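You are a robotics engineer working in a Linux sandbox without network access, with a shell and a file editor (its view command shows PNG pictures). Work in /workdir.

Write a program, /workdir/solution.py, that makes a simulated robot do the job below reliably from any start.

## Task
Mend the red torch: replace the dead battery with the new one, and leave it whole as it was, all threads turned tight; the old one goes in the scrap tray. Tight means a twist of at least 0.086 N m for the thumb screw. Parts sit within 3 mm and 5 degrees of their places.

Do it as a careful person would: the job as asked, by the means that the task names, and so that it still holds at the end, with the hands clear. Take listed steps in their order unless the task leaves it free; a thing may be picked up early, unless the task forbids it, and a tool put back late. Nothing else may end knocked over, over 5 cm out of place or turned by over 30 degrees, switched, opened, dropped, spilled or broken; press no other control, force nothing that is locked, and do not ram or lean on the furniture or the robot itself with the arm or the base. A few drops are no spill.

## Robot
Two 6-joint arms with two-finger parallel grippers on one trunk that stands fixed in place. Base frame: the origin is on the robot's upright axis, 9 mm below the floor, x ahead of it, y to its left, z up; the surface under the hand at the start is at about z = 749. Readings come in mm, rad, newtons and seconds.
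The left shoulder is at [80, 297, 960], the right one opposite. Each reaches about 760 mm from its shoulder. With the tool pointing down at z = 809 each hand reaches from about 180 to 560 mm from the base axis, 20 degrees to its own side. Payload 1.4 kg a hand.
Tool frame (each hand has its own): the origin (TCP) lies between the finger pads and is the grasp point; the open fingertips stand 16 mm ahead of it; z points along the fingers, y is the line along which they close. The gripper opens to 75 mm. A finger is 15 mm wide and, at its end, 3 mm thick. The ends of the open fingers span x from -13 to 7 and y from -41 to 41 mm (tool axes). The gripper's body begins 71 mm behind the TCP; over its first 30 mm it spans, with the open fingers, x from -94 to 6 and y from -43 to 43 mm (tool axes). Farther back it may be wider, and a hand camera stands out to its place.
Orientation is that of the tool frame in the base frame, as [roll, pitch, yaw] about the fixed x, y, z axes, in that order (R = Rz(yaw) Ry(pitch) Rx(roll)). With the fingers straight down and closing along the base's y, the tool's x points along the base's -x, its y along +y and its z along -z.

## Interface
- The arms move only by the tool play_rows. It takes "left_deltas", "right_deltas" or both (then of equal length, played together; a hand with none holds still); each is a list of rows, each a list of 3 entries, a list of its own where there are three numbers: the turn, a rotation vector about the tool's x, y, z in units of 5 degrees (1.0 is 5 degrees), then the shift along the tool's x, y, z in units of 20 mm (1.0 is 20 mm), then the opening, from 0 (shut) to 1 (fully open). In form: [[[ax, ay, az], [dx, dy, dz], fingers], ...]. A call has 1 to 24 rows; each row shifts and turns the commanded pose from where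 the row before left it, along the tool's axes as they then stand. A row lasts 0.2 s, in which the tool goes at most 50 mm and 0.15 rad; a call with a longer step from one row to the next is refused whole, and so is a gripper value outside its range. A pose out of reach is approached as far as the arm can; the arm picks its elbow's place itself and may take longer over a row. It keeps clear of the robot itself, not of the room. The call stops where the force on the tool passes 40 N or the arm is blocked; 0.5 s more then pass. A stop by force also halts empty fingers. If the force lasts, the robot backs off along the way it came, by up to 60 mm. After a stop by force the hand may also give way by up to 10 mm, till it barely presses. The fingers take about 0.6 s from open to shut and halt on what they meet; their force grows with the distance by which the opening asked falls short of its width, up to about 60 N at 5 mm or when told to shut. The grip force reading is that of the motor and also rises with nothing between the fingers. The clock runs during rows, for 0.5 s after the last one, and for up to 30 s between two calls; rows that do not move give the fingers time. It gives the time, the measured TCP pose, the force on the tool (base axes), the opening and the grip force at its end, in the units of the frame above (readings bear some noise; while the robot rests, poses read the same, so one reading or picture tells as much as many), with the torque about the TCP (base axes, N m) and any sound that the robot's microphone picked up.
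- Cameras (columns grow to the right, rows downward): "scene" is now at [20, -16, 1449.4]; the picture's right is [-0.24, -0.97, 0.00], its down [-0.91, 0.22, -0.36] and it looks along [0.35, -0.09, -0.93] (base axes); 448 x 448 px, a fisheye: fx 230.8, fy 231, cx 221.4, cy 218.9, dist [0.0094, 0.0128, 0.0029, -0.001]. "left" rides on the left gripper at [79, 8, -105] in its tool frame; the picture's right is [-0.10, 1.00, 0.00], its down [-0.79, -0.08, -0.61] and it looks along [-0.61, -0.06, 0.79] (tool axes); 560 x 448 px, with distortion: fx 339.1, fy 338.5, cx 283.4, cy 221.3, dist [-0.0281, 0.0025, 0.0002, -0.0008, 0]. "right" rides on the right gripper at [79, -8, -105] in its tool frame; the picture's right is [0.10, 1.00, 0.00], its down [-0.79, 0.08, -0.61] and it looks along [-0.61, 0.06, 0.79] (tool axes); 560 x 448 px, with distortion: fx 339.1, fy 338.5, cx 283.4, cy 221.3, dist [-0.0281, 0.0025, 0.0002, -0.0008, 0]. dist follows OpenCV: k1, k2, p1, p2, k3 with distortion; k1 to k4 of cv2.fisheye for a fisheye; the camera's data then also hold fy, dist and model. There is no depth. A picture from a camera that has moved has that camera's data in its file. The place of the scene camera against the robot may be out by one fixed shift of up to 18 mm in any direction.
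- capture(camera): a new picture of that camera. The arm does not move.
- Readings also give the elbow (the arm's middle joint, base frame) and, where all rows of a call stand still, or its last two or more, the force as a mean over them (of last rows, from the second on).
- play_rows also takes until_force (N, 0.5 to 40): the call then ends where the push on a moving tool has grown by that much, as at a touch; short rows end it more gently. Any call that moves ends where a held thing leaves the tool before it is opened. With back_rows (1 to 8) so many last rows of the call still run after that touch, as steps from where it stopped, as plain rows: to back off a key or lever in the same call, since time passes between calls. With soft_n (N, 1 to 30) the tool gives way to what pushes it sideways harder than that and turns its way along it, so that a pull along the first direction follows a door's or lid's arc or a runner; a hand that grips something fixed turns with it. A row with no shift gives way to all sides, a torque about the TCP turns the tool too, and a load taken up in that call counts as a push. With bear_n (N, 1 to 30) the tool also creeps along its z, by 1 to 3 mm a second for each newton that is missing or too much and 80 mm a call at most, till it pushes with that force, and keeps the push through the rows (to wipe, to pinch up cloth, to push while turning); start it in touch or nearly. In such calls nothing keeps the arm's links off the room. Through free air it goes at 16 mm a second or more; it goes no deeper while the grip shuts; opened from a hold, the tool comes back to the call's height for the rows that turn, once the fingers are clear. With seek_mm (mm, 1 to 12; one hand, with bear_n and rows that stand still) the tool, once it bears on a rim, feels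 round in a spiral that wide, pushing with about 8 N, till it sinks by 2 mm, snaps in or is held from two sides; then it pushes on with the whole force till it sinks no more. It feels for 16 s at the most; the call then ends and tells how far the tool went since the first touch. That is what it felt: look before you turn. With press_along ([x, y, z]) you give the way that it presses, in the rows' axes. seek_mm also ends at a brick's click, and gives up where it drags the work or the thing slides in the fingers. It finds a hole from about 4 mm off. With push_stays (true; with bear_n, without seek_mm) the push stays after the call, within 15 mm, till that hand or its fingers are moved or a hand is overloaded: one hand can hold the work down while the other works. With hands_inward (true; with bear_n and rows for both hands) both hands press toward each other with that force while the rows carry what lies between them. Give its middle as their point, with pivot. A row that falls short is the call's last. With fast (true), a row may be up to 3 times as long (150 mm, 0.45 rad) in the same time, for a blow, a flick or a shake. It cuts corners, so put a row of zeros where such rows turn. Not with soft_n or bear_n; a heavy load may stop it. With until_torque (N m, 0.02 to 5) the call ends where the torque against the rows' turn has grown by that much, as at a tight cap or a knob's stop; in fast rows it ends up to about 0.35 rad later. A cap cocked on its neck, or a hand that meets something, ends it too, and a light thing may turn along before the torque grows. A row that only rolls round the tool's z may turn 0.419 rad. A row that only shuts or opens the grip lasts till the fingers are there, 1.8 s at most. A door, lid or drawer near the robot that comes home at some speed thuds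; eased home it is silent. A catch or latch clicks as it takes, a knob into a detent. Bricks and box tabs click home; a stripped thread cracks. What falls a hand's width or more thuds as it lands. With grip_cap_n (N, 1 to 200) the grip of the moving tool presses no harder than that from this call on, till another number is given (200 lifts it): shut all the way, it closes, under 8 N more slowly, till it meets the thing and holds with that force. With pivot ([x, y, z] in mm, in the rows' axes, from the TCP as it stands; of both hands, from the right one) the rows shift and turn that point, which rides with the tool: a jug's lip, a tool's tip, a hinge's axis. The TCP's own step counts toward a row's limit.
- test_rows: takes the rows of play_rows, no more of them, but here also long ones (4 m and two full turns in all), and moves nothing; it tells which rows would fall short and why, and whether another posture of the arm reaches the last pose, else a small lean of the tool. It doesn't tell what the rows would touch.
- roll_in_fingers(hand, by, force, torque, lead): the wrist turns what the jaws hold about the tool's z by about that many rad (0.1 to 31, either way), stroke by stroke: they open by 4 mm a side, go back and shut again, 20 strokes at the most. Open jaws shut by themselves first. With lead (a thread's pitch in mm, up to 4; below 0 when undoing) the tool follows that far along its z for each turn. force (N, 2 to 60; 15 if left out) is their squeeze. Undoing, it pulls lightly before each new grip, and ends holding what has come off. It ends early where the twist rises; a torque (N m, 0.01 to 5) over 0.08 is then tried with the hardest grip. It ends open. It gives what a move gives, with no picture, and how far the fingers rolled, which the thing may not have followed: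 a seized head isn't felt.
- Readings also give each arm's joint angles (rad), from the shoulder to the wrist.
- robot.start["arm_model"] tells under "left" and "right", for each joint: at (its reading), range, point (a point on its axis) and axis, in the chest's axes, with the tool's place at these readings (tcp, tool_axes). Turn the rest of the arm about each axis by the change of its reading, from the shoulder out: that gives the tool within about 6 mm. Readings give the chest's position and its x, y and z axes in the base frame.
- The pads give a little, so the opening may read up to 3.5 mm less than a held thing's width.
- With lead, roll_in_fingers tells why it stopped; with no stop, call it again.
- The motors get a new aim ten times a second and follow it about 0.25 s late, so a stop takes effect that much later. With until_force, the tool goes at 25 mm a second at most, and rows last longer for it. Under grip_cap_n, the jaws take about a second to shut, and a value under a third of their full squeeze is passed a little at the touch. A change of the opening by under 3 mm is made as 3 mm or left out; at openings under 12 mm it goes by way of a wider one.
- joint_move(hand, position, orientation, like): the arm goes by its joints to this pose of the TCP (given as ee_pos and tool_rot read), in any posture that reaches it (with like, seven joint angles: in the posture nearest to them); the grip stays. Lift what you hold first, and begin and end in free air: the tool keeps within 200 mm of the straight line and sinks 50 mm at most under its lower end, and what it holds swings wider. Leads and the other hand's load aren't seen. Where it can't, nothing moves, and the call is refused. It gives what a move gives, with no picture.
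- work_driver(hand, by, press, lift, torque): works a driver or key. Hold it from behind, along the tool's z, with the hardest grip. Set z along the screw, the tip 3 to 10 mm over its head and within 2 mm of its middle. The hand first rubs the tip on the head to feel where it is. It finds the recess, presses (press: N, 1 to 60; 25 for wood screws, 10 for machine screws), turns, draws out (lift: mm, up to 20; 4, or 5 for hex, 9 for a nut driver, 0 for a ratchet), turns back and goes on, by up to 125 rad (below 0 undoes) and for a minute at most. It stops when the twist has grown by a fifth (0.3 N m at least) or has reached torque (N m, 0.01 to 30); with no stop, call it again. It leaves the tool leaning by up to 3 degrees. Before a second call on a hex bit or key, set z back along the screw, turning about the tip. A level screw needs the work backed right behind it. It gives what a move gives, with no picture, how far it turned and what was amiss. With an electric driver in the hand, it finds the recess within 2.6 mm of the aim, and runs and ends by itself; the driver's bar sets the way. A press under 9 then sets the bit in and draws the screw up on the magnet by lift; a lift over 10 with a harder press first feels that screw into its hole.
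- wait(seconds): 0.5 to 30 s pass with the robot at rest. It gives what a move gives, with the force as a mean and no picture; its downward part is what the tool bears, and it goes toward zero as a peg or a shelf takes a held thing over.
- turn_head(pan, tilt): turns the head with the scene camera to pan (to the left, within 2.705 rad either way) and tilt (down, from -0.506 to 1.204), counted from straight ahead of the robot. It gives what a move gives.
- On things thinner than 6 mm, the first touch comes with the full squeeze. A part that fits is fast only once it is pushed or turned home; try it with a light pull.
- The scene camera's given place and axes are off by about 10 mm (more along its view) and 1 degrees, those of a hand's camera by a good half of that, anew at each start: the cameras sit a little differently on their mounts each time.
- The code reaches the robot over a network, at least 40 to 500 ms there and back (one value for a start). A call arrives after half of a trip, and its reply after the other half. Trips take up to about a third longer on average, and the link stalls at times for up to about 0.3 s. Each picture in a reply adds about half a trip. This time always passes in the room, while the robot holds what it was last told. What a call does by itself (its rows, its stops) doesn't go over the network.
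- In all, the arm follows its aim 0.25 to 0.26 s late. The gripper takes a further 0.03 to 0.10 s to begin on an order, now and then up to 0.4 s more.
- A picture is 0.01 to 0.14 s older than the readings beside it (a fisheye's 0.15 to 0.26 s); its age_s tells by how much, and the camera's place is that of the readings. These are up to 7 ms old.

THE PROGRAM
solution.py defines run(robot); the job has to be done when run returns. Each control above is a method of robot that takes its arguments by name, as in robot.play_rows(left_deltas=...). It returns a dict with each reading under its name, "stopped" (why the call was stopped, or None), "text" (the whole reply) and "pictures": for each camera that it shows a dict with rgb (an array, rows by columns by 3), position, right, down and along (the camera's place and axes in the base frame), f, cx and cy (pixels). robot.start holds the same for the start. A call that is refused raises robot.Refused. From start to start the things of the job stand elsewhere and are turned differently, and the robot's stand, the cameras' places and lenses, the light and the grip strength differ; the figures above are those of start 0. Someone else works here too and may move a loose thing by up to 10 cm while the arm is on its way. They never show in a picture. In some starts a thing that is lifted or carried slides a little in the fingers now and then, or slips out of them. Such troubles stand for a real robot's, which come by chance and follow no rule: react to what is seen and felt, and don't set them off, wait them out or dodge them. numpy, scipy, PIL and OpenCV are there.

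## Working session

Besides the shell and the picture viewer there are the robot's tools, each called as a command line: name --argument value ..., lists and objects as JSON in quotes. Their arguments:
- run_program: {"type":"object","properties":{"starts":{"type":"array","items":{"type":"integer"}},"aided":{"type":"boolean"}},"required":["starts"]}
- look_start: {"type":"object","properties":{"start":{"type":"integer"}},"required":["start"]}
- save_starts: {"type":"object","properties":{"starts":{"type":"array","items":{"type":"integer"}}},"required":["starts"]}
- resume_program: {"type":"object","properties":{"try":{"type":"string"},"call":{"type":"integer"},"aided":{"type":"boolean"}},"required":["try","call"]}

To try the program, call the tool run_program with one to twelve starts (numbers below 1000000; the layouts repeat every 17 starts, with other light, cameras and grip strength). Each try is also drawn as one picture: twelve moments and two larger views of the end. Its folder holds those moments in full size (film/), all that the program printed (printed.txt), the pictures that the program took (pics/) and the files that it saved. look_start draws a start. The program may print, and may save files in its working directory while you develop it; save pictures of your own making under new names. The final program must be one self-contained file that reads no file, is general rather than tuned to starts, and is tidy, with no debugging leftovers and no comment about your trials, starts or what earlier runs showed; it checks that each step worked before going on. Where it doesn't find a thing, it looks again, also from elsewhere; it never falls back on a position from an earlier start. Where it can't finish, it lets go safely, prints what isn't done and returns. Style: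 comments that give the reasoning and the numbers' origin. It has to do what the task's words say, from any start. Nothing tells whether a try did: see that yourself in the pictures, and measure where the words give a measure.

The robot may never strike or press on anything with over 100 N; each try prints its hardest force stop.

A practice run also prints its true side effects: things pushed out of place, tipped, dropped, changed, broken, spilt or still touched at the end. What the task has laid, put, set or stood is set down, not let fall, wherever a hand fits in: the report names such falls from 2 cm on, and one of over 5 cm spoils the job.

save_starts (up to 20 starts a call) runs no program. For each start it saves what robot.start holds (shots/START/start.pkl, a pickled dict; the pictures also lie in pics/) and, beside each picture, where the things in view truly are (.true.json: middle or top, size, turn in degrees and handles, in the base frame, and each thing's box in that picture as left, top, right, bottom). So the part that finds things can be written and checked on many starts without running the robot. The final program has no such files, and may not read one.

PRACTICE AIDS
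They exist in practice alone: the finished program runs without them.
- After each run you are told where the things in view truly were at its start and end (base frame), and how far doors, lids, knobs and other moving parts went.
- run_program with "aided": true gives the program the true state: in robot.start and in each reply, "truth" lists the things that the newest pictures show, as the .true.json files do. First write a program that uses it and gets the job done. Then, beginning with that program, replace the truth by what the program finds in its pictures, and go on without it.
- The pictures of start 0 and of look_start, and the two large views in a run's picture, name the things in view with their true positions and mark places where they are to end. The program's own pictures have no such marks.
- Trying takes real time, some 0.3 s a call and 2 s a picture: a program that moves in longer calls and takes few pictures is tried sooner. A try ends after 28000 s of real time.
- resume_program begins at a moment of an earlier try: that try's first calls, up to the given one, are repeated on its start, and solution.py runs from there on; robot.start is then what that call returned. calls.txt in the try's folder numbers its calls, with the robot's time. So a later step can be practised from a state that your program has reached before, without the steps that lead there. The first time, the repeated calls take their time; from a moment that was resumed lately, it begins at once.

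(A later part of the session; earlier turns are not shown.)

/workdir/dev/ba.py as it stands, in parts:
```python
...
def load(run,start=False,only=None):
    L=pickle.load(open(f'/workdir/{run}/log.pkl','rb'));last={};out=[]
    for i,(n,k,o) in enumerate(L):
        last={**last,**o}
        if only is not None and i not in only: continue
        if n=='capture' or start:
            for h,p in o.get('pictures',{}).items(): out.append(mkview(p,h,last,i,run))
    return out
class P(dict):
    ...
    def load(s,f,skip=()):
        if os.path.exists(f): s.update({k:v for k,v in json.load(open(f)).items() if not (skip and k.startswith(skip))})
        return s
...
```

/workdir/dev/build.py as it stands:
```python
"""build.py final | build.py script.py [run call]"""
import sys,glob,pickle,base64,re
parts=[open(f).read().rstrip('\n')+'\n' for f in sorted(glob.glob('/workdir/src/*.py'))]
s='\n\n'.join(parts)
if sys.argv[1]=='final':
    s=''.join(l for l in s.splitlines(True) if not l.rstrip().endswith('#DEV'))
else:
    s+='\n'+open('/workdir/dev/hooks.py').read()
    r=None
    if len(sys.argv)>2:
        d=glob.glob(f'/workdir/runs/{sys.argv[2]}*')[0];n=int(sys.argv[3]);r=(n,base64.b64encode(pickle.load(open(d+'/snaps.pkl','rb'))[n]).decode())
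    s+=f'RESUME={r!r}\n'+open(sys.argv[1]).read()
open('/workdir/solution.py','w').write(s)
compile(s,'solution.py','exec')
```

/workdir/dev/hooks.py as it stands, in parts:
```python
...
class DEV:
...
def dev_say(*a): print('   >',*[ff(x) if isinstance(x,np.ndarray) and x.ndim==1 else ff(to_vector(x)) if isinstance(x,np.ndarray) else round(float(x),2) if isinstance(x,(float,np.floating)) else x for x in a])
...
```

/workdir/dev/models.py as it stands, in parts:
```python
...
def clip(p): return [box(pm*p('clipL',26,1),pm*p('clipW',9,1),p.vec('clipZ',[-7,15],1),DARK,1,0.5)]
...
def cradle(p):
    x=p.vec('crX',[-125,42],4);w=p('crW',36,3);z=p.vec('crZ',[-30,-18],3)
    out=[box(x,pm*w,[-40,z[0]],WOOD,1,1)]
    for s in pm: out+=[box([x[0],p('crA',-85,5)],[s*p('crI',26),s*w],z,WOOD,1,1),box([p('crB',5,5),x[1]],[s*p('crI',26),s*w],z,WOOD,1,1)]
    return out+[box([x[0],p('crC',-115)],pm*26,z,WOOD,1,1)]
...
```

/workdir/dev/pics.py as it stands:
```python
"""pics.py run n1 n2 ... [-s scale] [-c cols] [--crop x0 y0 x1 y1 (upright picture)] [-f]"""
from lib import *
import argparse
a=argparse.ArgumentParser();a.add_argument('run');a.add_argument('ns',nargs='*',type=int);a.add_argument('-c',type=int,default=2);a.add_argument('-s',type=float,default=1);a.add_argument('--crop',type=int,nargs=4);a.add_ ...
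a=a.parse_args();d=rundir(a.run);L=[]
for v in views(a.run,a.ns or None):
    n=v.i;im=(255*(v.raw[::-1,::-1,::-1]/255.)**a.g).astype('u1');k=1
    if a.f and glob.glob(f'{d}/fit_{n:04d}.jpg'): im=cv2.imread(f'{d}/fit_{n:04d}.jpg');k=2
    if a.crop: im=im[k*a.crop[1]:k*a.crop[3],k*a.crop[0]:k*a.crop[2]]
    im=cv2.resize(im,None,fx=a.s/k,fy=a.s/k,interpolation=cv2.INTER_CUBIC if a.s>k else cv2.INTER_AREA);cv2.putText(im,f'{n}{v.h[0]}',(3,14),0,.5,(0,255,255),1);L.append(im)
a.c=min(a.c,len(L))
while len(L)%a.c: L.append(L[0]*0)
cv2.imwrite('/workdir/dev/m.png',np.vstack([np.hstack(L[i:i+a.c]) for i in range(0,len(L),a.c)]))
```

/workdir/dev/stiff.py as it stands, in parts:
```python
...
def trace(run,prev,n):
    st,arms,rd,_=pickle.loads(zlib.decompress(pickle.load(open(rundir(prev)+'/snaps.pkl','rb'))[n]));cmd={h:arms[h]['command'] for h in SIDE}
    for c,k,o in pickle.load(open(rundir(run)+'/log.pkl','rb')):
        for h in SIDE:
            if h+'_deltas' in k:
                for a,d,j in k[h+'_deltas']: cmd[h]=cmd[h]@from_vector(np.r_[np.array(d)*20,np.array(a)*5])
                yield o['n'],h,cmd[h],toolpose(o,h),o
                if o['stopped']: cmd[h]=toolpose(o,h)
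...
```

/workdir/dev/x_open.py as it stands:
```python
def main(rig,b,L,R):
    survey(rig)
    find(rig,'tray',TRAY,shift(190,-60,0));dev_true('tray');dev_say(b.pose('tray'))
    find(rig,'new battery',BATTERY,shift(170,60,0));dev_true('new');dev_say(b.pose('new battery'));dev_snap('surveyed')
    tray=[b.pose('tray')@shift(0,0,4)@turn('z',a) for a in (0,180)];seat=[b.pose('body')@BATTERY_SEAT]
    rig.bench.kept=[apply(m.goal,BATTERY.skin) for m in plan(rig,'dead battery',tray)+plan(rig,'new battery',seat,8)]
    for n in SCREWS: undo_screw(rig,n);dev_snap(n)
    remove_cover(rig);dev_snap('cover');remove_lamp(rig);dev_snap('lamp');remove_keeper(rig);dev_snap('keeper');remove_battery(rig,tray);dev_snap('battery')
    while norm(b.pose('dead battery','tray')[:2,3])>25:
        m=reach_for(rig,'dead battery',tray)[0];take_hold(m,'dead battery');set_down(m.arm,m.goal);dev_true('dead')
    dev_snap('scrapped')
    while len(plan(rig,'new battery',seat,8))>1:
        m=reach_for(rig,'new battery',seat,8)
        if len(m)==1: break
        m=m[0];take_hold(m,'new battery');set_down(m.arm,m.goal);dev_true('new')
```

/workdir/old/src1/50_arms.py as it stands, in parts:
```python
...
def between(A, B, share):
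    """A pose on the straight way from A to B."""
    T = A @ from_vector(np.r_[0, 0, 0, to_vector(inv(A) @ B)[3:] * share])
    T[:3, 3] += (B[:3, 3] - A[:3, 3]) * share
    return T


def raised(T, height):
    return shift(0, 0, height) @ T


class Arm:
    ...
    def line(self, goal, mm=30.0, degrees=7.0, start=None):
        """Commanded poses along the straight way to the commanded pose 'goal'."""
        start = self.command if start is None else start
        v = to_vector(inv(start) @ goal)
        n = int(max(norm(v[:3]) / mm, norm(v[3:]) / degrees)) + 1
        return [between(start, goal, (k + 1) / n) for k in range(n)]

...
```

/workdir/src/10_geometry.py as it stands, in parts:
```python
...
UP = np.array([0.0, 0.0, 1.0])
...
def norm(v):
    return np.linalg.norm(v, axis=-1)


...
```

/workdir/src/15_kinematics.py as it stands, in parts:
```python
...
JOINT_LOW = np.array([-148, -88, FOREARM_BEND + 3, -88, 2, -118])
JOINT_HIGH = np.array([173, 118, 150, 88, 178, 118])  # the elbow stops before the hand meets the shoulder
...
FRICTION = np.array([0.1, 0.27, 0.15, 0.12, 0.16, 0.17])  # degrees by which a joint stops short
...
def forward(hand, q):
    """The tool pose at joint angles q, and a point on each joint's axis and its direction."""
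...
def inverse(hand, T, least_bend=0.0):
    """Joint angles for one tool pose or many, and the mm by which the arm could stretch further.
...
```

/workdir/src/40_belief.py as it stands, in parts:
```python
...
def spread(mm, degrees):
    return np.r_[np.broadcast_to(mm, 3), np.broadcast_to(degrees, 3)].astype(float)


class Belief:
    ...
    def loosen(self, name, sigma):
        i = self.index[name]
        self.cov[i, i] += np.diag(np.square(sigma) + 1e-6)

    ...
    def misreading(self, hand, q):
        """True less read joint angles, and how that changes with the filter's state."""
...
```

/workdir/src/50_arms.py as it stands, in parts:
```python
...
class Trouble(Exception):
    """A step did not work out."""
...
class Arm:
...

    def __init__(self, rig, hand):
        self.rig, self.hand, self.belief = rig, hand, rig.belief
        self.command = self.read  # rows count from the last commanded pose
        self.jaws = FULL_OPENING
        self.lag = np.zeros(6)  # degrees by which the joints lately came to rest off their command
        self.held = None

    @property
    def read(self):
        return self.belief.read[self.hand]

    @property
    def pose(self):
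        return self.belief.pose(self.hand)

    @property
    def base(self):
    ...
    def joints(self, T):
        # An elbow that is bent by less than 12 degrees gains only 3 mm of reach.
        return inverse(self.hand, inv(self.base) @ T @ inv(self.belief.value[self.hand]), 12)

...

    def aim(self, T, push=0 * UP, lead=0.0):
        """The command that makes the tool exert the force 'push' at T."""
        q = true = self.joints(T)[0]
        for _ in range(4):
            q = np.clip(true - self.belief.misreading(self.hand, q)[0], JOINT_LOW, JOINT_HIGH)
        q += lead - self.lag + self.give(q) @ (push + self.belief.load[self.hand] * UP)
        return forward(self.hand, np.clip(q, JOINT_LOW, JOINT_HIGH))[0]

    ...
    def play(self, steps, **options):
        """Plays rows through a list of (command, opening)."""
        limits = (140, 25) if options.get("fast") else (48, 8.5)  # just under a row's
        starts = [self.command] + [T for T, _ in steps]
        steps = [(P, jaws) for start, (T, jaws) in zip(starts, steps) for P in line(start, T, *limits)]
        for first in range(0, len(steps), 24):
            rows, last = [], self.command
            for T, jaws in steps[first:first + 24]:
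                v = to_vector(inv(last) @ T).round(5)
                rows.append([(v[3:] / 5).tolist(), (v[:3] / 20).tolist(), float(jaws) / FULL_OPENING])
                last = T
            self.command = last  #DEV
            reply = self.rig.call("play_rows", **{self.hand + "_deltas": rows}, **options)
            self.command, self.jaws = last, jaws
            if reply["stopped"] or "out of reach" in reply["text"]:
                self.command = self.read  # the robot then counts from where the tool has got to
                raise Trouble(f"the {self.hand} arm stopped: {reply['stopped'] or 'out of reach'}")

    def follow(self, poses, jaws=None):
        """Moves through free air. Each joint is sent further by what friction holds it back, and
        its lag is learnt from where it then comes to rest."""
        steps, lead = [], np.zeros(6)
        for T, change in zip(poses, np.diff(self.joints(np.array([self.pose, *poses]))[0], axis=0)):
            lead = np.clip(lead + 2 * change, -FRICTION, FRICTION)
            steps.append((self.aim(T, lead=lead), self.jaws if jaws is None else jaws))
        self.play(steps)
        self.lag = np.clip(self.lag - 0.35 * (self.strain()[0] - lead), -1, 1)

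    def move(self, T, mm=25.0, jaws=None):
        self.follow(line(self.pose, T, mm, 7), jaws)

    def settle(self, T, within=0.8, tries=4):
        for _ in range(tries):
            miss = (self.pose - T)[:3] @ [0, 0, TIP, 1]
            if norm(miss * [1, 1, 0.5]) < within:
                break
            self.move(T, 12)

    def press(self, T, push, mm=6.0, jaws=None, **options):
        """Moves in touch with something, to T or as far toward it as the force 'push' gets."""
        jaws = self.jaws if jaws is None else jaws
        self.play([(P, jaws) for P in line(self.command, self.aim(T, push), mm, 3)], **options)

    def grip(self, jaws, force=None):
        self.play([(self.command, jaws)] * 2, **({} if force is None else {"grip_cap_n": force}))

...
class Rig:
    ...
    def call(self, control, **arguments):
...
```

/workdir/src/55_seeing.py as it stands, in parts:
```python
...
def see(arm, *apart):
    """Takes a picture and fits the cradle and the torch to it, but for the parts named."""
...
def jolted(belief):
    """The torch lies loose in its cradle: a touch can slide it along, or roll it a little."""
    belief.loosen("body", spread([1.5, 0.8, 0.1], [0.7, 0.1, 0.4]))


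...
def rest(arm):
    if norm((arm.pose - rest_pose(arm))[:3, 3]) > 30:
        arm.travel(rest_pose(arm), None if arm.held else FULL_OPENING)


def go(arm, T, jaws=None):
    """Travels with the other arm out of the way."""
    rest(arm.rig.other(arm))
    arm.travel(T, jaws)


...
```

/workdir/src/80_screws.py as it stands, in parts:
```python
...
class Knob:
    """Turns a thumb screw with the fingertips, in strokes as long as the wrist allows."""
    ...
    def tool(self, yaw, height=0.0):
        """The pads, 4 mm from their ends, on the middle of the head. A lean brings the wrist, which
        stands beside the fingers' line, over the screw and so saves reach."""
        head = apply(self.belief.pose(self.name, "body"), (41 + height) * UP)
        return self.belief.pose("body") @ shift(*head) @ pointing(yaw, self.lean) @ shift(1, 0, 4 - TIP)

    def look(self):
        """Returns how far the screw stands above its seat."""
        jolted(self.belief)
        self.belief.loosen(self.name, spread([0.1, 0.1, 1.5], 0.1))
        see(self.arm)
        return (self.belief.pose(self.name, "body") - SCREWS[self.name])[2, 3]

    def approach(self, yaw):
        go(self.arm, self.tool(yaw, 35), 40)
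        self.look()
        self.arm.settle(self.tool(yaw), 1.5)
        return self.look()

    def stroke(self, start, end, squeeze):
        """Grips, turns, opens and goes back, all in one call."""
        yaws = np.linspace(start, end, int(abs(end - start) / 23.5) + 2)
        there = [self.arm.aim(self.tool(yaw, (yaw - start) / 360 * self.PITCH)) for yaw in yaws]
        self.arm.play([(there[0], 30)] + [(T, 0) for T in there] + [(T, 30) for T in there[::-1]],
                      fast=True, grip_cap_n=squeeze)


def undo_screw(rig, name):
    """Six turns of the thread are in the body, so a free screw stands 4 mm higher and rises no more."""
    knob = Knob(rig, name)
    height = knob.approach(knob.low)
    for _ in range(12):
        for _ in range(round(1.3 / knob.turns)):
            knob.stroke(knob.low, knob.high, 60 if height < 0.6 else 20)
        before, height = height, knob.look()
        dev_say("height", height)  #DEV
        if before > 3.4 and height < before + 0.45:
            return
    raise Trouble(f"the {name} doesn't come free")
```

```bash
cd /workdir && python3 - <<'EOF'
p='src/50_arms.py';s=open(p).read()
a=s.index('    def aim(self, T');b=s.index('    @property\n    def push')
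s=s[:a]+'''    def aim(self, T, push):
        """The joint angles to command so that the tool exerts the force 'push' at T."""
        q = true = self.joints(T)[0]
        for _ in range(4):
            q = np.clip(true - self.belief.misreading(self.hand, q)[0], JOINT_LOW, JOINT_HIGH)
        return q - self.lag + self.give(q) @ (push + self.belief.load[self.hand] * UP)

    def strain(self):
        """How far the joints lie behind their command beyond lag, friction and load, and their give."""
        q = inverse(self.hand, self.read)[0]
        give = self.give(q)
        behind = inverse(self.hand, self.command)[0] - q
        return behind + self.lag - self.lead - give[:, 2] * self.belief.load[self.hand], give

'''+s[b:]
a=s.index('    def follow(self');b=s.index('    def move(self')
s=s[:a]+'''    def drive(self, points, **options):
        """Goes through a list of (pose, push, opening). Each joint is sent further by what
        friction holds it back."""
        steps, last, self.lead = [], inverse(self.hand, self.read)[0], np.zeros(6)
        for T, push, jaws in points:
            q = self.aim(T, push)
            self.lead, last = np.clip(self.lead + 2 * (q - last), -FRICTION, FRICTION), q
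            steps.append((forward(self.hand, np.clip(q + self.lead, JOINT_LOW, JOINT_HIGH))[0],
                          self.jaws if jaws is None else jaws))
        self.intent = points[-1][:2]
        self.play(steps, **options)

    def follow(self, poses, jaws=None):
        """Moves through free air, and learns the joints' lag from where they come to rest."""
        self.drive([(T, 0 * UP, jaws) for T in poses])
        self.lag = np.clip(self.lag - 0.35 * self.strain()[0], -1, 1)

'''+s[b:]
a=s.index('    def press(self');b=s.index('    def grip(self')
s=s[:a]+'''    def press(self, T, push, mm=6.0, jaws=None, **options):
        """Moves in touch with something, to T or as far toward it as the force 'push' gets."""
        start, before = self.intent
        n = len(line(start, T, mm, 3)) + int(3 * norm(push - before) / mm)  # the arm gives about 3 mm a newton
        self.drive([(between(start, T, k / n), before + (push - before) * k / n, jaws) for k in range(1, n + 1)], **options)

'''+s[b:]
s=s.replace('''                self.command = self.read  # the robot then counts from where the tool has got to
''','''                # The robot then counts from where the tool has got to.
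                self.command, self.intent = self.read, (self.pose, 0 * UP)
''')
s=s.replace('''        self.held = None

''','''        self.lead = np.zeros(6)  # degrees by which they were last sent further against friction
        self.intent = self.pose, 0 * UP  # the pose and the push last asked for
        self.held = None

''',1)
open(p,'w').write(s)

p='src/80_screws.py';s=open(p).read()
a=s.index('    def look(self')
s=s[:a]+'''    def look(self):
        jolted(self.belief)
        self.belief.loosen(self.name, spread([0.1, 0.1, 0.5], 0.1))
        see(self.arm)

    def approach(self, yaw):
        go(self.arm, self.tool(yaw, 35), 40)
        self.look()
        self.arm.settle(self.tool(yaw), 1.5)

    def stroke(self, start, end, squeeze):
        """Grips, turns, opens and goes back, all in one call. A light push keeps the torch from
        walking in its cradle."""
        yaws = np.linspace(start, end, int(abs(end - start) / 23.5) + 2)
        there = [self.tool(yaw, (yaw - start) / 360 * self.PITCH) for yaw in yaws]
        self.arm.drive([(there[0], 0 * UP, 30), (there[0], 0 * UP, 0)] + [(T, -2.5 * UP, 0) for T in there[1:-1]]
                       + [(there[-1], 0 * UP, 0)] + [(T, 0 * UP, 30) for T in there[::-1]], fast=True, grip_cap_n=squeeze)

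    def is_free(self, yaw):
        """Tries to lift the screw by 9 mm. If it holds, that is a pull of only 3 N."""
        arm = self.arm
        arm.settle(self.tool(yaw), 1)
        arm.grip(0, 15)
        start = arm.pose
        arm.press(raised(start, 9), 0 * UP)
        rise = (arm.pose - start)[2, 3]
        dev_say("rise", rise)  #DEV
        arm.press(start, 0 * UP)
        arm.grip(30)
        return rise > 5.5


def undo_screw(rig, name):
    knob = Knob(rig, name)
    knob.approach(knob.low)
    for k in range(1, int(14 / knob.turns)):
        knob.stroke(knob.low, knob.high, 60 if k % 12 == 1 else 20)
        if k % 2 == 0:
            knob.look()
            dev_say("at", k, knob.belief.pose(name, "body")[:3, 3], knob.belief.pose("body"))  #DEV
        if k * knob.turns > 3.6 and knob.is_free(knob.low):  # six turns of the thread are in the body
            return
    raise Trouble(f"the {name} doesn't come free")
'''
open(p,'w').write(s)
EOF
python3 dev/build.py dev/x_open.py; cd dev; python3 pics.py 030_0 50 62 -f -s 1.2
```

```text
Traceback (most recent call last):
  File "/workdir/dev/pics.py", line 12, in <module>
    while len(L)%a.c: L.append(L[0]*0)
          ~~~~~~^~~~
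ZeroDivisionError: integer modulo by zero
```

run_program --starts '[0,2,10]' --aided true

```text
start 0: the program ran to its end; ended at 363 s after 186 calls; force stops 0; side effects: none; picture: runs/031_start0/film.png
truly, at the start (base frame, mm): new battery middle [600.0, -52.0, 764.0], turned -117.0 degrees; case cover middle [442.0, 164.0, 809.0], turned -51.0 degrees; grip clip middle [456.0, 222.0, 793.0], turned -51.0 degrees; thumb screw middle [366.0, 234.0, 808.0], turned -51.0 degrees; scrap tray top [459.0, -76.0, 753.0], turned -51.0 degrees; torch body middle [442.0, 164.0, 786.0], turned -51.0 degrees; scrap tray middle [459.0, -76.0, 762.0], turned -51.0 degrees; leaflet middle [694.0, 335.0, 882.0], turned -57.0 degrees; brown mailer right lid wing middle [196.0, 575.0, 751.0], turned to 0.0 degrees (shut 90.0, open 0.0)
truly, at the end (base frame, mm): new battery middle [600.0, -52.0, 764.0], turned -117.0 degrees; side lamp middle [312.0, 314.0, 754.0], turned -51.0 degrees; case cover middle [315.0, 84.0, 769.0], turned -51.0 degrees; battery keeper middle [262.0, 248.0, 755.0], turned -50.0 degrees; grip clip middle [329.0, 141.0, 760.0], turned -51.0 degrees; thumb screw middle [240.0, 153.0, 772.0], turned 153.0 degrees; thumb screw middle [330.0, 44.0, 772.0], turned 148.0 degrees; dead battery middle [456.0, -73.0, 768.0], turned -51.0 degrees; scrap tray top [459.0, -76.0, 753.0], turned -51.0 degrees; scrap tray middle [459.0, -76.0, 762.0], turned -51.0 degrees; torch body middle [444.0, 168.0, 792.0], turned -54.0 degrees
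truly, parts that move: brown mailer right lid wing turns from 90 (shut) to 0 (open) degrees: 0 at the start, 0 to 0 on the way, 0 at the end; brown mailer lid turns from 90 (shut) to 0 (open) degrees: -0 at the start, -0 to -0 on the way, -0 at the end; brown mailer back wall turns from 90 (shut) to 0 (open) degrees: -0 at the start, -0 to -0 on the way, -0 at the end; brown mailer front wall turns from 90 (shut) to 0 (open) degrees: 0 at the start, 0 to 0 on the way, 0 at the end; brown mailer left lid wing turns from 90 (shut) to 0 (open) degrees: 0 at the start, 0 to 0 on the way, 0 at the end; brown mailer left back ear turns from 90 (shut) to 0 (open) degrees: 0 at the start, 0 to 0 on the way, 0 at the end; brown mailer right inner wall turns from 90 (shut) to 0 (open) degrees: -0 at the start, -0 to -0 on the way, -0 at the end; brown mailer right back ear turns from 90 (shut) to 0 (open) degrees: 0 at the start, 0 to 0 on the way, 0 at the end

start 2: the program ran to its end; ended at 442 s after 242 calls; force stops 0; side effects: none; picture: runs/031_start2/film.png
truly, at the start (base frame, mm): new battery middle [685.0, -13.0, 759.0], turned -2.0 degrees; case cover middle [500.0, 73.0, 804.0], turned -41.0 degrees; grip clip middle [504.0, 133.0, 787.0], turned -41.0 degrees; thumb screw middle [414.0, 130.0, 803.0], turned -41.0 degrees; thumb screw middle [520.0, 36.0, 803.0], turned -41.0 degrees; scrap tray top [555.0, -161.0, 748.0], turned -41.0 degrees; brown mailer right lid wing middle [191.0, 439.0, 746.0], turned to 0.0 degrees (shut 90.0, open 0.0); brown mailer tuck flap middle [171.0, 561.0, 746.0], turned to -0.0 degrees (shut 90.0, open 0.0); brown mailer lid middle [119.0, 502.0, 746.0], turned to -0.0 degrees (shut 90.0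, open 0.0); leaflet middle [285.0, 714.0, 877.0], turned -41.0 degrees; brown mailer right inner wall middle [149.0, 257.0, 746.0], turned to -0.0 degrees (shut 90.0, open 0.0); brown mailer left lid wing middle [48.0, 565.0, 746.0], turned to 0.0 degrees (shut 90.0, open 0.0); torch body middle [500.0, 73.0, 781.0], turned -41.0 degrees; brown mailer left back ear middle [-12.0, 508.0, 746.0], turned to 0.0 degrees (shut 90.0, open 0.0); scrap tray middle [555.0, -161.0, 757.0], turned -41.0 degrees; brown mailer front wall middle [-44.0, 317.0, 746.0], turned to 0.0 degrees (shut 90.0, open 0.0)
truly, at the end (base frame, mm): new battery middle [685.0, -13.0, 759.0], turned -2.0 degrees; side lamp middle [295.0, 298.0, 749.0], turned -71.0 degrees; case cover middle [277.0, 117.0, 764.0], turned -71.0 degrees; battery keeper middle [358.0, 217.0, 749.0], turned -71.0 degrees; grip clip middle [312.0, 164.0, 755.0], turned -71.0 degrees; dead battery middle [405.0, -63.0, 759.0], turned 46.0 degrees; scrap tray top [555.0, -161.0, 748.0], turned -41.0 degrees; torch body middle [503.0, 71.0, 781.0], turned -41.0 degrees; scrap tray middle [555.0, -161.0, 757.0], turned -41.0 degrees; brown mailer right lid wing middle [191.0, 439.0, 746.0], turned to 0.0 degrees (shut 90.0, open 0.0); brown mailer lid middle [119.0, 502.0, 746.0], turned to -0.0 degrees (shut 90.0, open 0.0); brown mailer tuck flap middle [171.0, 561.0, 746.0], turned to -0.0 degrees (shut 90.0, open 0.0); leaflet middle [285.0, 714.0, 877.0], turned -41.0 degrees; leaflet middle [707.0, 242.0, 877.0], turned -51.0 degrees; brown mailer left lid wing middle [48.0, 565.0, 746.0], turned to 0.0 degrees (shut 90.0, open 0.0); brown mailer front wall middle [-44.0, 317.0, 746.0], turned to 0.0 degrees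 (shut 90.0, open 0.0)
truly, parts that move: brown mailer right lid wing turns from 90 (shut) to 0 (open) degrees: 0 at the start, 0 to 0 on the way, 0 at the end; brown mailer tuck flap turns from 90 (shut) to 0 (open) degrees: -0 at the start, -0 to -0 on the way, -0 at the end; brown mailer lid turns from 90 (shut) to 0 (open) degrees: -0 at the start, -0 to -0 on the way, -0 at the end; brown mailer right inner wall turns from 90 (shut) to 0 (open) degrees: -0 at the start, -0 to -0 on the way, -0 at the end; brown mailer left lid wing turns from 90 (shut) to 0 (open) degrees: 0 at the start, 0 to 0 on the way, 0 at the end; brown mailer left back ear turns from 90 (shut) to 0 (open) degrees: 0 at the start, 0 to 0 on the way, 0 at the end; brown mailer front wall turns from 90 (shut) to 0 (open) degrees: 0 at the start, 0 to 0 on the way, 0 at the end; brown mailer right wall top turns from 90 (shut) to 0 (open) degrees: -0 at the start, -0 to -0 on the way, -0 at the end
FAILED Trouble('the right arm stopped: stopped in row 2 (right hand): the held thing left the tool; the commanded pose is now the measured one')

start 10: the program ran to its end; ended at 291 s after 120 calls; force stops 0; side effects: wt case was pushed out of place; wt cover is still touched; picture: runs/031_start10/film.png
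truly, at the start (base frame, mm): new battery middle [633.0, -301.0, 755.0], turned -145.0 degrees; case cover middle [451.0, -87.0, 800.0], turned -84.0 degrees; grip clip middle [495.0, -46.0, 784.0], turned -84.0 degrees; thumb screw middle [426.0, 13.0, 799.0], turned -84.0 degrees; scrap tray top [333.0, -297.0, 744.0], turned -84.0 degrees; scrap tray middle [333.0, -297.0, 753.0], turned -84.0 degrees; brown mailer right outer wall middle [311.0, 355.0, 742.0], turned to -0.0 degrees (shut 90.0, open 0.0); brown mailer middle [299.0, 469.0, 742.0], turned -84.0 degrees; brown mailer right wall top middle [314.0, 320.0, 742.0], turned to -0.0 degrees (shut 90.0, open 0.0); brown mailer right front ear middle [228.0, 359.0, 742.0], turned to -0.0 degrees (shut 90.0, open 0.0); brown mailer right back ear middle [391.0, 376.0, 742.0], turned to 0.0 degrees (shut 90.0, open 0.0); brown mailer front wall middle [217.0, 460.0, 742.0], turned to 0.0 degrees (shut 90.0, open 0.0); brown mailer right inner wall middle [318.0, 286.0, 742.0], turned to -0.0 degrees (shut 90.0, open 0.0); brown mailer back wall middle [382.0, 478.0, 742.0], turned to -0.0 degrees (shut 90.0, open 0.0); brown mailer right lid wing middle [472.0, 392.0, 742.0], turned to 0.0 degrees (shut 90.0, open 0.0); brown mailer lid middle [462.0, 486.0, 742.0], turned to -0.0 degrees (shut 90.0, open 0.0)
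truly, at the end (base frame, mm): new battery middle [633.0, -301.0, 755.0], turned -145.0 degrees; case cover middle [350.0, 55.0, 824.0], turned -84.0 degrees; grip clip middle [393.0, 96.0, 807.0], turned -84.0 degrees; thumb screw middle [324.0, 155.0, 822.0], turned 57.0 degrees; thumb screw middle [339.0, 14.0, 824.0], turned 109.0 degrees; scrap tray top [333.0, -297.0, 744.0], turned -84.0 degrees; torch body middle [350.0, 55.0, 799.0], turned -84.0 degrees; brown mailer right inner wall middle [318.0, 286.0, 742.0], turned to -0.0 degrees (shut 90.0, open 0.0); brown mailer right wall top middle [314.0, 320.0, 742.0], turned to -0.0 degrees (shut 90.0, open 0.0); brown mailer right outer wall middle [311.0, 355.0, 742.0], turned to -0.0 degrees (shut 90.0, open 0.0); brown mailer right back ear middle [391.0, 376.0, 742.0], turned to 0.0 degrees (shut 90.0, open 0.0); brown mailer right front ear middle [228.0, 359.0, 742.0], turned to -0.0 degrees (shut 90.0, open 0.0); brown mailer right lid wing middle [472.0, 392.0, 742.0], turned to 0.0 degrees (shut 90.0, open 0.0); brown mailer middle [299.0, 469.0, 742.0], turned -84.0 degrees; brown mailer back wall middle [382.0, 478.0, 742.0], turned to -0.0 degrees (shut 90.0, open 0.0); brown mailer front wall middle [217.0, 460.0, 742.0], turned to 0.0 degrees (shut 90.0, open 0.0)
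truly, parts that move: brown mailer right outer wall turns from 90 (shut) to 0 (open) degrees: -0 at the start, -0 to -0 on the way, -0 at the end; brown mailer right wall top turns from 90 (shut) to 0 (open) degrees: -0 at the start, -0 to -0 on the way, -0 at the end; brown mailer right front ear turns from 90 (shut) to 0 (open) degrees: -0 at the start, -0 to -0 on the way, -0 at the end; brown mailer right back ear turns from 90 (shut) to 0 (open) degrees: 0 at the start, 0 to 0 on the way, 0 at the end; brown mailer front wall turns from 90 (shut) to 0 (open) degrees: 0 at the start, 0 to 0 on the way, 0 at the end; brown mailer right inner wall turns from 90 (shut) to 0 (open) degrees: -0 at the start, -0 to -0 on the way, -0 at the end; brown mailer back wall turns from 90 (shut) to 0 (open) degrees: -0 at the start, -0 to -0 on the way, -0 at the end; brown mailer right lid wing turns from 90 (shut) to 0 (open) degrees: 0 at the start, 0 to 0 on the way, 0 at the end
FAILED Trouble('the right arm stopped: out of reach')
```

```bash
cd /workdir && cat > dev/tr.sh <<'EOF'
#!/bin/bash
# tr.sh 031_0 from to [width]
d=/workdir/runs/${1%_*}_start${1#*_}
awk -v a=$2 -v b=$3 '/^[0-9]+ t/{n=$1} /^   fit [0-9]/{n=$2+0} n>=a&&n<=b' $d/trace.txt | sed -E 's/; (front|rear) screw [0-9.]+\/[0-9]+//g; s/; the commanded pose.*//; s/grip_cap_n/cap/; s/ Mz-?0\.0[0-9]?//' | cut -c1-${4:-170}
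EOF
chmod +x dev/tr.sh; for s in 0 2 10; do grep -E "> (rise|at|.* screw (left|right))" runs/031_start$s/trace.txt | sed 's/   > //' | awk '/^at/{printf "[%s: %s %s] ",$2,$6,$7;next}{printf "%s ",$0}' ; echo; done; grep SNAP runs/031_start{0,2,10}/trace.txt | cut -d/ -f2- | tr '\n' ' '
```

```text
front screw left 0 -89.44 142.56 [2: 1.2 0.2] [4: 1.8 0.5] [6: 1.5 0.7] rise 1.07 rise 1.11 [8: 1.3 0.1] rise 2.1 rise 8.35 rear screw left 0 -77.96 154.04 [2: 1.0 0.0] [4: 1.5 -0.3] [6: 1.5 0.2] rise 3.42 rise 3.3 [8: -0.1 -0.2] rise 2.83 rise 8.55 
front screw left 24 -70.87 93.13 [2: 3.1 3.5] [4: 3.2 3.5] [6: 3.3 3.7] [8: 2.8 3.9] rise 0.56 rise 1.26 [10: 3.2 3.6] rise 1.21 rise 0.49 [12: 3.1 3.6] rise 3.42 rise 0.48 [14: 3.0 4.1] rise 8.54 rear screw left 0 -99.49 132.51 [2: 0.1 0.6] [4: -0.3 0.4] [6: -0.4 0.2] rise 1.98 rise 3.15 [8: -0.5 0.1] rise 2.54 rise 9.1 
front screw right 0 -7.58 224.42 [2: -0.4 -0.0] [4: -0.2 -0.3] [6: -0.3 -0.5] rise 0.73 rise 1.89 [8: 0.4 -0.4] rise 0.68 rise 9.0 rear screw left 0 -69.86 162.14 [2: 1.1 -0.7] [4: 1.6 -1.1] [6: 0.8 -0.4] rise 4.4 rise 4.24 [8: -0.1 -0.6] rise 3.8 rise 6.9 
031_start0/trace.txt:== SNAP 22 surveyed (40 s) 031_start0/trace.txt:== SNAP 61 front screw (178 s) 031_start0/trace.txt:== SNAP 102 rear screw (311 s) 031_start0/trace.txt:== SNAP 119 cover (341 s) 031_start0/trace.txt:== SNAP 136 lamp (362 s) 031_start0/trace.txt:== SNAP 157 keeper (395 s) 031_start0/trace.txt:== SNAP 186 battery (450 s) 031_start0/trace.txt:== SNAP 186 scrapped (450 s) 031_start0/trace.txt:== SNAP 186 end (451 s) 031_start2/trace.txt:== SNAP 21 surveyed (37 s) 031_start2/trace.txt:== SNAP 105 front screw (293 s) 031_start2/trace.txt:== SNAP 140 rear screw (422 s) 031_start2/trace.txt:== SNAP 161 cover (461 s) 031_start2/trace.txt:== SNAP 178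 lamp (486 s) 031_start2/trace.txt:== SNAP 201 keeper (518 s) 031_start2/trace.txt:== SNAP 232 battery (567 s) 031_start2/trace.txt:== SNAP 242 end (578 s) 031_start10/trace.txt:== SNAP 21 surveyed (37 s) 031_start10/trace.txt:== SNAP 60 front screw (183 s) 031_start10/trace.txt:== SNAP 105 rear screw (341 s) 031_start10/trace.txt:== SNAP 120 end (373 s) 
```

```bash
cd /workdir && dev/tr.sh 031_10 99 120; echo; dev/tr.sh 031_0 158 186 | grep -v "true torch"
```

```text
99 t252 L23 fast=True cap=20 tip[-103.0 3.0 74.4] r[-69.6 1.4 -0.5] push[0.0 0.1 0.1] o29.9 g0 
100 t253 L1  tip[-102.8 1.6 74.8] r[-69.8 1.4 -0.7] push[0.1 0.2 -0.2] o29.9 g0 
101 t254 L1  tip[-102.5 1.4 74.9] r[-69.8 1.4 -0.6] push[-0.0 0.2 -0.2] o29.9 g0 
102 t256 L2 cap=15 tip[-101.8 1.0 77.4] r[-69.7 1.3 -0.4] push[-0.0 0.3 -1.0] o17.0 g11 
103 t258 L3  tip[-101.0 -0.4 84.3] r[-69.6 1.2 -0.4] push[-0.1 -0.3 0.7] o17.0 g10 
   > rise 6.9
104 t259 L2  tip[-101.6 1.4 77.3] r[-69.8 0.9 0.3] push[-0.5 -0.7 0.5] o17.0 g11 
105 t260 L2  tip[-103.4 -0.0 76.9] r[-69.7 1.3 -0.1] push[-0.3 -0.3 0.5] o29.9 g0 
== SNAP 105 rear screw (341 s)
   > plan cover ('right', (180, 0, 0), (0, 0), 27, '-180 -110 0')
106 t262 L1  tip[-105.4 -2.0 101.5] r[-69.7 1.3 -0.5] push[0.1 -0.1 0.1] o29.9 g0 
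107 t268 L24  tip[-311.8 -32.5 205.2] r[37.5 9.9 5.3] push[0.2 -0.0 -0.5] o74.5 g0 
108 t270 L9  tip[-348.5 -66.5 226.4] r[74.2 15.3 0.0] push[0.0 0.1 -1.0] o74.5 g0 
109 t274 R14  tip[0.0 -2.0 113.3] r[-179.9 0.1 1.5] push[0.1 -0.1 -0.1] o74.5 g0 
   fit 110r 0.79 z2.3 cradle 0.75/135 [-0.4 -0.1 0.2 0.2 0.1 0.0]; body 0.36/36; cover 0.95/204; clip 0.99/37
111 t276 R2  tip[0.5 0.4 84.9] r[180.0 0.2 0.6] push[-0.1 -0.2 0.2] o74.5 g0 
   fit 112r 0.75 z2.8 cradle 0.83/110 [1.1 0.1 -0.1 0.1 0.0 -0.1]; body 0.46/39; cover 0.84/275; clip 0.99/28
113 t279 R4  tip[-2.3 -0.5 46.4] r[-179.8 0.1 0.8] push[0.1 0.3 -0.8] o74.5 g0 
114 t280 R1  tip[-1.0 -0.0 45.1] r[-179.8 0.2 0.7] push[0.0 -0.0 0.0] o74.5 g0 
115 t281 R1  tip[0.2 -0.6 44.8] r[-179.8 0.1 0.8] push[-0.1 -0.0 0.2] o74.5 g0 
116 t283 R2 cap=30 tip[0.0 -1.0 43.1] r[-180.0 0.1 0.7] push[-0.0 -0.3 0.8] o55.8 g30 
117 t286 R12  tip[2.5 -5.9 81.1] r[179.9 -0.5 2.2] push[-0.8 0.3 3.7] o55.8 g30 
    true case cover 1.5 9.3 98.0 yaw 0 tilt 1 76 120
    true grip clip -33.7 57.3 80.0 yaw 0 tilt 1 69 91
    true torch body 1.5 9.3 73.0 yaw 0 tilt 2 34 111
   fit 118r 0.56 z2.4 cradle 0.75/46 [0.5 -0.6 -0.6 -0.1 -0.1 -0.2]; body 0.45/69
   fit 118r 0.77 z1.2 cover 0.77/280 [1.8 0.1 0.2 0.0 -0.4 0.0]
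    true case cover 1.5 9.3 98.0 yaw 0 tilt 1 76 120
    true grip clip -33.7 57.3 80.0 yaw 0 tilt 1 69 92
    true torch body 1.5 9.3 73.0 yaw 0 tilt 2 34 111
119 t288 R1  tip[3.0 -8.4 90.1] r[179.8 -0.9 3.1] push[-0.5 0.3 2.1] o55.8 g31 
120 t291 R8  tip[-152.5 -87.3 68.8] r[-179.9 -0.4 1.2] push[-1.8 0.6 -6.7] o55.8 g31 
^^^^
  File "solution.py", line 1170, in go
    arm.travel(T, jaws)
    ~~~~~~~~~~^^^^^^^^^
  File "solution.py", line 1047, in travel
    self.follow([raised(T, h) for T, h in zip(way[1:-1], lifts[1:])] + [raised(goal, lifts[-1])]
    ~~~~~~~~~~~^^^^^^^^^^^^^^^^^^^^^^^^^^^^^^^^^^^^^^^^^^^^^^^^^^^^^^^^^^^^^^^^^^^^^^^^^^^^^^^^^
                + line(raised(goal, lifts[-1]), goal, 25, 7), jaws)
                ^^^^^^^^^^^^^^^^^^^^^^^^^^^^^^^^^^^^^^^^^^^^^^^^^^^
  File "solution.py", line 1004, in follow
    self.drive([(T, 0 * UP, jaws) for T in poses])
    ~~~~~~~~~~^^^^^^^^^^^^^^^^^^^^^^^^^^^^^^^^^^^^
  File "solution.py", line 1000, in drive
    self.play(steps, **options)
    ~~~~~~~~~^^^^^^^^^^^^^^^^^^
  File "solution.py", line 988, in play
    raise Trouble(f"the {self.hand} arm stopped: {reply['stopped'] or 'out of reach'}")
<run_path>.Trouble: the right arm stopped: out of reach

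== SNAP 120 end (373 s)

158 t321 L9  tip[-33.0 0.9 87.1] r[0.1 16.0 0.0] push[-0.1 -0.3 0.5] o75.0 g0 
   fit 159l 0.97 z1.6 cradle 0.96/133 [-0.7 0.0 -0.5 -0.1 0.1 0.0]; body 0.98/301
160 t323 L2  tip[-31.6 0.4 59.5] r[0.2 16.1 -0.3] push[-0.1 -0.1 0.2] o75.0 g0 
   fit 161l 0.96 z1.2 cradle 0.98/145 [-0.4 0.1 -0.0 -0.1 -0.0 -0.0]; body 0.95/312
162 t324 L2  tip[-30.4 -0.1 41.8] r[0.2 16.1 -0.2] push[0.0 -0.1 0.0] o75.0 g0 
163 t326 L2 cap=50 tip[-30.8 -1.0 40.8] r[0.4 16.1 -0.6] push[-0.2 0.1 0.5] o43.6 g48 
   > hold 18 26.0 -30.2 62.6 13.1 -152.9 -84.7
164 t330 R15  tip[33.7 -77.0 130.5] r[9.8 0.1 57.9] push[-0.6 1.2 -0.7] o0.0 g42 
   fit 165r 0.74 z3.3 cradle 0.92/107 [-3.2 0.8 -2.0 -0.4 0.4 0.2]; body 0.57/94
166 t332 R4  tip[25.4 -17.6 68.1] r[10.0 0.2 57.9] push[-0.8 2.2 -1.3] o0.0 g42 
   fit 167r 0.72 z2.1 cradle 0.89/181 [-1.3 -0.1 -0.1 -0.1 0.0 -0.1]; body 0.50/119
168 t334 R1  tip[24.0 -16.9 63.1] r[9.7 -0.0 58.0] push[-0.5 0.9 -0.6] o0.0 g42 
169 t336 R8  tip[25.1 -31.6 34.2] r[9.9 0.2 53.5] push[-1.7 3.6 -12.5] o0.0 g42 
170 t337 L3  tip[-32.0 0.1 43.6] r[0.4 15.8 -0.5] push[-1.1 -0.5 4.1] Mz0.11 o43.6 g48 
171 t339 L3  tip[-33.1 0.3 46.6] r[0.2 15.1 -0.2] push[-1.7 -1.3 8.3] o43.6 g48 
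172 t340 L3  tip[-33.0 1.9 52.9] r[-0.2 15.2 0.2] push[-2.4 -2.0 10.7] o43.6 g48 
173 t342 L4  tip[-34.4 4.0 72.4] r[-0.6 14.7 0.8] push[-1.0 -2.2 7.4] o43.6 g48 
174 t343 R4  tip[21.4 -14.9 67.0] r[9.8 -0.5 58.3] push[1.1 -2.3 1.3] o0.0 g42 
175 t345 R4  tip[33.1 -71.2 133.5] r[10.0 -0.2 58.4] push[1.3 -2.4 1.5] o0.0 g42 
   fit 176l 0.29 NO z3.4 cradle 0.46/99 [-0.0 -1.1 -0.1 -0.2 0.0 -0.1]; body 0.22/189
   fit 176l 0.70 z1.6 dead battery 0.70/184 [2.2 0.0 -0.6 0.1 -0.5 -0.1]
    true dead battery -32.6 -0.3 75.0 yaw 0 tilt 1 60 91
177 t349 R15  tip[168.9 -301.8 223.9] r[79.7 14.8 -0.2] push[-0.2 0.1 0.3] o74.8 g0 
178 t350 L1  tip[-30.0 1.0 96.8] r[-0.1 16.4 -0.4] push[-0.2 0.1 -1.6] o43.6 g48 
179 t356 L22  tip[196.0 -126.0 62.6] r[0.6 15.5 -0.3] push[-0.7 0.2 0.6] o43.6 g48 
   fit: not in view cradle
   fit 180l 0.80 z3.2 dead battery 0.80/199 [-1.4 0.1 0.9 0.1 0.5 0.1]
181 t357 L2  tip[196.2 -127.0 29.1] r[-0.2 15.7 -0.2] push[-0.7 0.1 1.2] o43.6 g48 
182 t359 L3  tip[192.2 -126.9 22.4] r[0.1 14.7 -0.4] push[1.5 0.2 -2.6] o43.6 g48 
183 t360 L1  tip[192.1 -127.6 22.9] r[0.1 14.5 -0.4] push[0.2 0.0 -0.2] o43.6 g48 
184 t361 L2  tip[191.6 -127.3 21.8] r[0.1 14.1 -0.4] push[0.8 0.1 -0.2] o57.6 g0 
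185 t362 L2  tip[188.5 -127.5 67.1] r[0.2 13.9 -0.4] push[0.2 -0.0 -0.2] o57.6 g0 
   fit: not in view cradle
   fit 186l 0.95 z1.8 dead battery 0.95/167 [2.1 0.1 -1.2 -0.2 -1.8 0.2]
== SNAP 186 battery (450 s)
== SNAP 186 scrapped (450 s)
   > plan new battery ('left', (0, 40, 0), (30, 10), 3, '-34 0 0')
== SNAP 186 end (451 s)
```

```bash
cd /workdir && dev/tr.sh 031_2 205 226 | grep -v "true torch"; dev/tr.sh 031_2 233 242|grep -v "^  *File\|^    "; dev/tr.sh 031_0 140 152| grep -v "true torch"; grep -h "heard" runs/031*/trace.txt | cut -c1-200
```

```text
   fit 205l 0.94 z4.6 cradle 0.87/155 [1.1 2.0 -0.5 0.0 -0.0 0.1]; body 0.98/310
206 t385 L2  tip[-30.7 1.0 41.8] r[-0.3 -0.1 -0.9] push[0.0 0.0 -0.1] o74.9 g0 
207 t386 L2 cap=50 tip[-31.3 1.0 39.1] r[-0.2 -0.4 -1.0] push[0.0 0.1 0.8] o43.7 g54 
   > hold 18 -85.1 -19.6 62.6 -122.0 -0.6 0.3
208 t392 R24  tip[-37.5 -78.3 127.4] r[167.7 9.2 -50.9] push[-0.8 -2.4 2.3] o0.0 g42 
209 t393 R4  tip[-84.5 -63.4 130.3] r[-179.4 -0.2 -57.8] push[-0.7 -3.2 2.1] o0.0 g41 
   fit 210r 0.72 z1.4 cradle 0.86/173 [0.8 -0.6 0.1 -0.0 -0.0 -0.3]; body 0.53/89
211 t395 R4  tip[-86.6 -4.7 68.6] r[-179.4 0.1 -58.1] push[-0.1 -1.0 0.6] o0.0 g42 
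   fit 212r 0.57 z2.8 cradle 0.82/264 [0.8 -0.5 1.0 -0.2 -0.1 -0.4]; body 0.07/95
213 t397 R1  tip[-83.7 -6.5 61.7] r[-179.9 0.0 -57.8] push[-0.2 0.2 0.0] o0.0 g42 
214 t398 R1  tip[-85.4 -5.9 62.1] r[-179.4 0.1 -57.9] push[0.0 0.1 0.1] o0.0 g42 
215 t400 R8  tip[-85.2 -11.2 50.4] r[-179.6 0.0 -56.7] push[0.8 4.3 -14.0] o0.0 g41 
216 t401 L2  tip[-31.1 3.0 41.3] r[-0.2 -0.7 -0.9] push[-0.1 -0.3 2.0] o43.7 g54 
217 t402 L3  tip[-27.7 3.1 59.5] r[-0.2 -0.1 -0.8] push[0.3 0.0 -0.9] o43.7 g54 
218 t404 L3  tip[-27.7 3.2 68.6] r[-0.1 0.1 -0.7] push[0.1 -0.1 -0.5] o43.7 g54 
219 t405 L4  tip[-27.7 3.3 84.0] r[-0.1 0.3 -0.8] push[-0.2 -0.0 -0.6] o43.7 g54 
220 t407 R4  tip[-82.2 -5.1 66.7] r[-179.8 -0.3 -58.1] push[-0.6 -1.5 0.8] o0.0 g42 
221 t408 R4  tip[-84.1 -63.7 131.8] r[-179.5 -0.0 -58.1] push[-0.4 -2.0 1.1] o0.0 g42 
   fit 222l 0.98 z3.7 cradle 0.94/79 [0.5 2.4 0.3 0.2 0.0 0.1]; body 0.99/158
   fit 222l 0.60 z1.5 dead battery 0.60/172 [1.5 -0.0 -0.1 0.0 -0.1 0.4]
    true dead battery -27.2 0.1 84.0 yaw 0 tilt 1 68 99
223 t414 R24  tip[77.1 -287.4 204.5] r[71.3 19.4 -3.8] push[0.2 -0.0 -0.3] o74.9 g0 
224 t416 R4  tip[71.9 -321.9 225.3] r[57.0 15.1 0.1] push[0.1 0.0 -0.5] o74.9 g0 
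225 t420 L16  tip[24.2 -153.0 62.1] r[89.7 -0.6 -1.2] push[-0.4 0.3 -0.7] o43.7 g54 
   fit 226l 0.78 z1.3 cradle 0.79/114 [0.8 -0.3 -0.2 -0.0 0.1 -0.1]; body 0.75/53
   fit 226l 0.95 z1.2 dead battery 0.95/218 [-0.4 0.0 -0.0 0.0 -0.4 0.1]
233 t431 L17  tip[-296.6 103.6 225.6] r[49.4 14.2 0.3] push[0.5 0.4 -0.5] o74.6 g0 
234 t434 R13  tip[13.9 -149.2 65.5] r[89.8 8.1 0.1] push[0.0 -0.3 0.6] o74.9 g0 
   fit 235r 0.82 z1.8 cradle 0.94/96 [-0.6 0.3 0.5 0.1 -0.1 0.1]; body 0.74/133
   fit 235r 0.93 z2.0 dead battery 0.93/148 [0.8 -0.0 -0.6 -0.3 0.7 0.2]
236 t436 R2  tip[14.5 -149.6 38.2] r[90.0 7.0 -0.4] push[-0.2 0.1 0.0] o74.9 g0 
   fit 237r 0.88 z1.5 cradle 0.97/92 [-0.5 -0.1 0.6 0.1 0.0 0.0]; body 0.77/74
   fit 237r 0.85 z1.5 dead battery 0.85/164 [0.6 -0.4 -0.5 -0.4 0.3 -0.0]
238 t437 R1  tip[14.3 -148.1 38.3] r[89.9 6.9 -0.3] push[0.2 0.0 -0.2] o74.9 g0 
239 t438 R2  tip[12.6 -147.0 20.0] r[90.1 7.0 -0.5] push[0.1 -0.0 -0.0] o74.9 g0 
240 t439 R1  tip[13.5 -148.3 19.8] r[90.4 6.7 -1.1] push[-0.4 0.1 0.1] o74.9 g0 
241 t440 R2 cap=50 tip[13.8 -149.0 19.5] r[90.4 6.7 -0.8] push[-0.1 0.0 0.2] o43.7 g54 
242 t442 R2  tip[14.5 -143.3 72.4] r[90.3 8.3 -0.9] push[0.2 -0.1 -4.0] o0.0 g42 {'stopped': 'stopped in row 2 (right hand): the held thing left the tool
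^^^^^^^^^^^^^^^^^^^^^^^^
<run_path>.Trouble: the right arm stopped: stopped in row 2 (right hand): the held thing left the tool

== SNAP 242 end (578 s)
   fit 140l 0.88 z1.3 cradle 0.79/239 [0.3 -0.4 -0.2 -0.1 -0.1 -0.1]; body 0.95/269
141 t297 L2  tip[-70.2 -0.3 55.5] r[-0.0 -0.0 -0.5] push[0.1 0.1 -0.1] o54.0 g0 
142 t298 L5  tip[-70.3 -1.1 50.6] r[-0.3 0.0 -0.6] push[-0.0 -0.0 -6.7] o27.6 g1 
143 t300 L2 cap=200 tip[-70.2 -0.7 50.8] r[-0.2 0.1 -0.5] push[-0.1 -0.1 -6.7] o21.0 g60 
144 t301 L2  tip[-72.9 0.1 53.7] r[-0.3 4.4 -0.0] push[0.4 -0.3 -8.2] o21.0 g60 
145 t302 L2  tip[-75.6 -0.1 55.7] r[-0.3 7.8 -0.2] push[1.0 -0.1 -9.6] o21.0 g60 
146 t304 L6  tip[-70.5 -1.0 51.8] r[0.0 -5.3 -0.6] push[-0.3 0.1 -7.4] o21.0 g60 {'heard': 'pop'}
147 t306 L7  tip[-71.6 0.7 53.6] r[0.1 -0.2 -0.2] push[0.2 -0.2 -0.3] o21.0 g60 
148 t308 L7  tip[-70.3 -0.2 76.1] r[-0.4 0.1 -0.4] push[-0.0 -0.2 1.1] o21.0 g60 
   fit 149l 0.84 z1.1 cradle 0.81/228 [0.1 -0.3 0.3 -0.1 -0.1 -0.0]; body 0.87/213
   fit 149l 0.77 z1.6 keeper 0.77/86 [-1.4 0.0 0.8 -0.0 -1.2 0.0]
    true battery keeper -75.2 -0.5 83.0 yaw 0 tilt 1 78 89
150 t312 L10  tip[-175.3 -70.6 38.0] r[-0.1 -1.5 -0.3] push[0.3 0.0 1.0] o21.0 g60 
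   fit 151l 0.80 z2.1 cradle 0.64/113 [-0.2 -1.5 -0.7 -0.1 0.1 -0.1]; body 0.97/96
   fit 151l 0.92 z3.2 keeper 0.92/91 [1.4 -0.0 -1.3 0.0 1.0 0.0]
152 t313 L2  tip[-172.6 -70.6 10.6] r[-0.0 -0.2 0.1] push[-0.1 0.1 -1.1] o21.0 g60 
110 t257 L12  tip[-1.6 -2.0 94.1] r[0.0 -0.0 -0.7] push[-0.1 0.0 -0.7] Mz-0.02 o55.6 g29 {'heard': 'pop'}
146 t304 L6  tip[-70.5 -1.0 51.8] r[0.0 -5.3 -0.6] push[-0.3 0.1 -7.4] Mz0.0 o21.0 g60 {'heard': 'pop'}
151 t305 L13  tip[2.9 2.4 101.4] r[0.4 4.9 -1.0] push[0.5 0.1 -2.3] Mz0.03 o55.7 g26 {'heard': 'pop'}
190 t362 L6  tip[-69.9 2.4 50.6] r[-0.3 -5.9 -1.2] push[-0.4 -0.1 -7.0] Mz-0.06 o21.1 g54 {'heard': 'pop'}
```

```bash
cd /workdir/dev && python3 pics.py 031_0 159 165 167 176 -s 1.1
```

```text
(no output)
```

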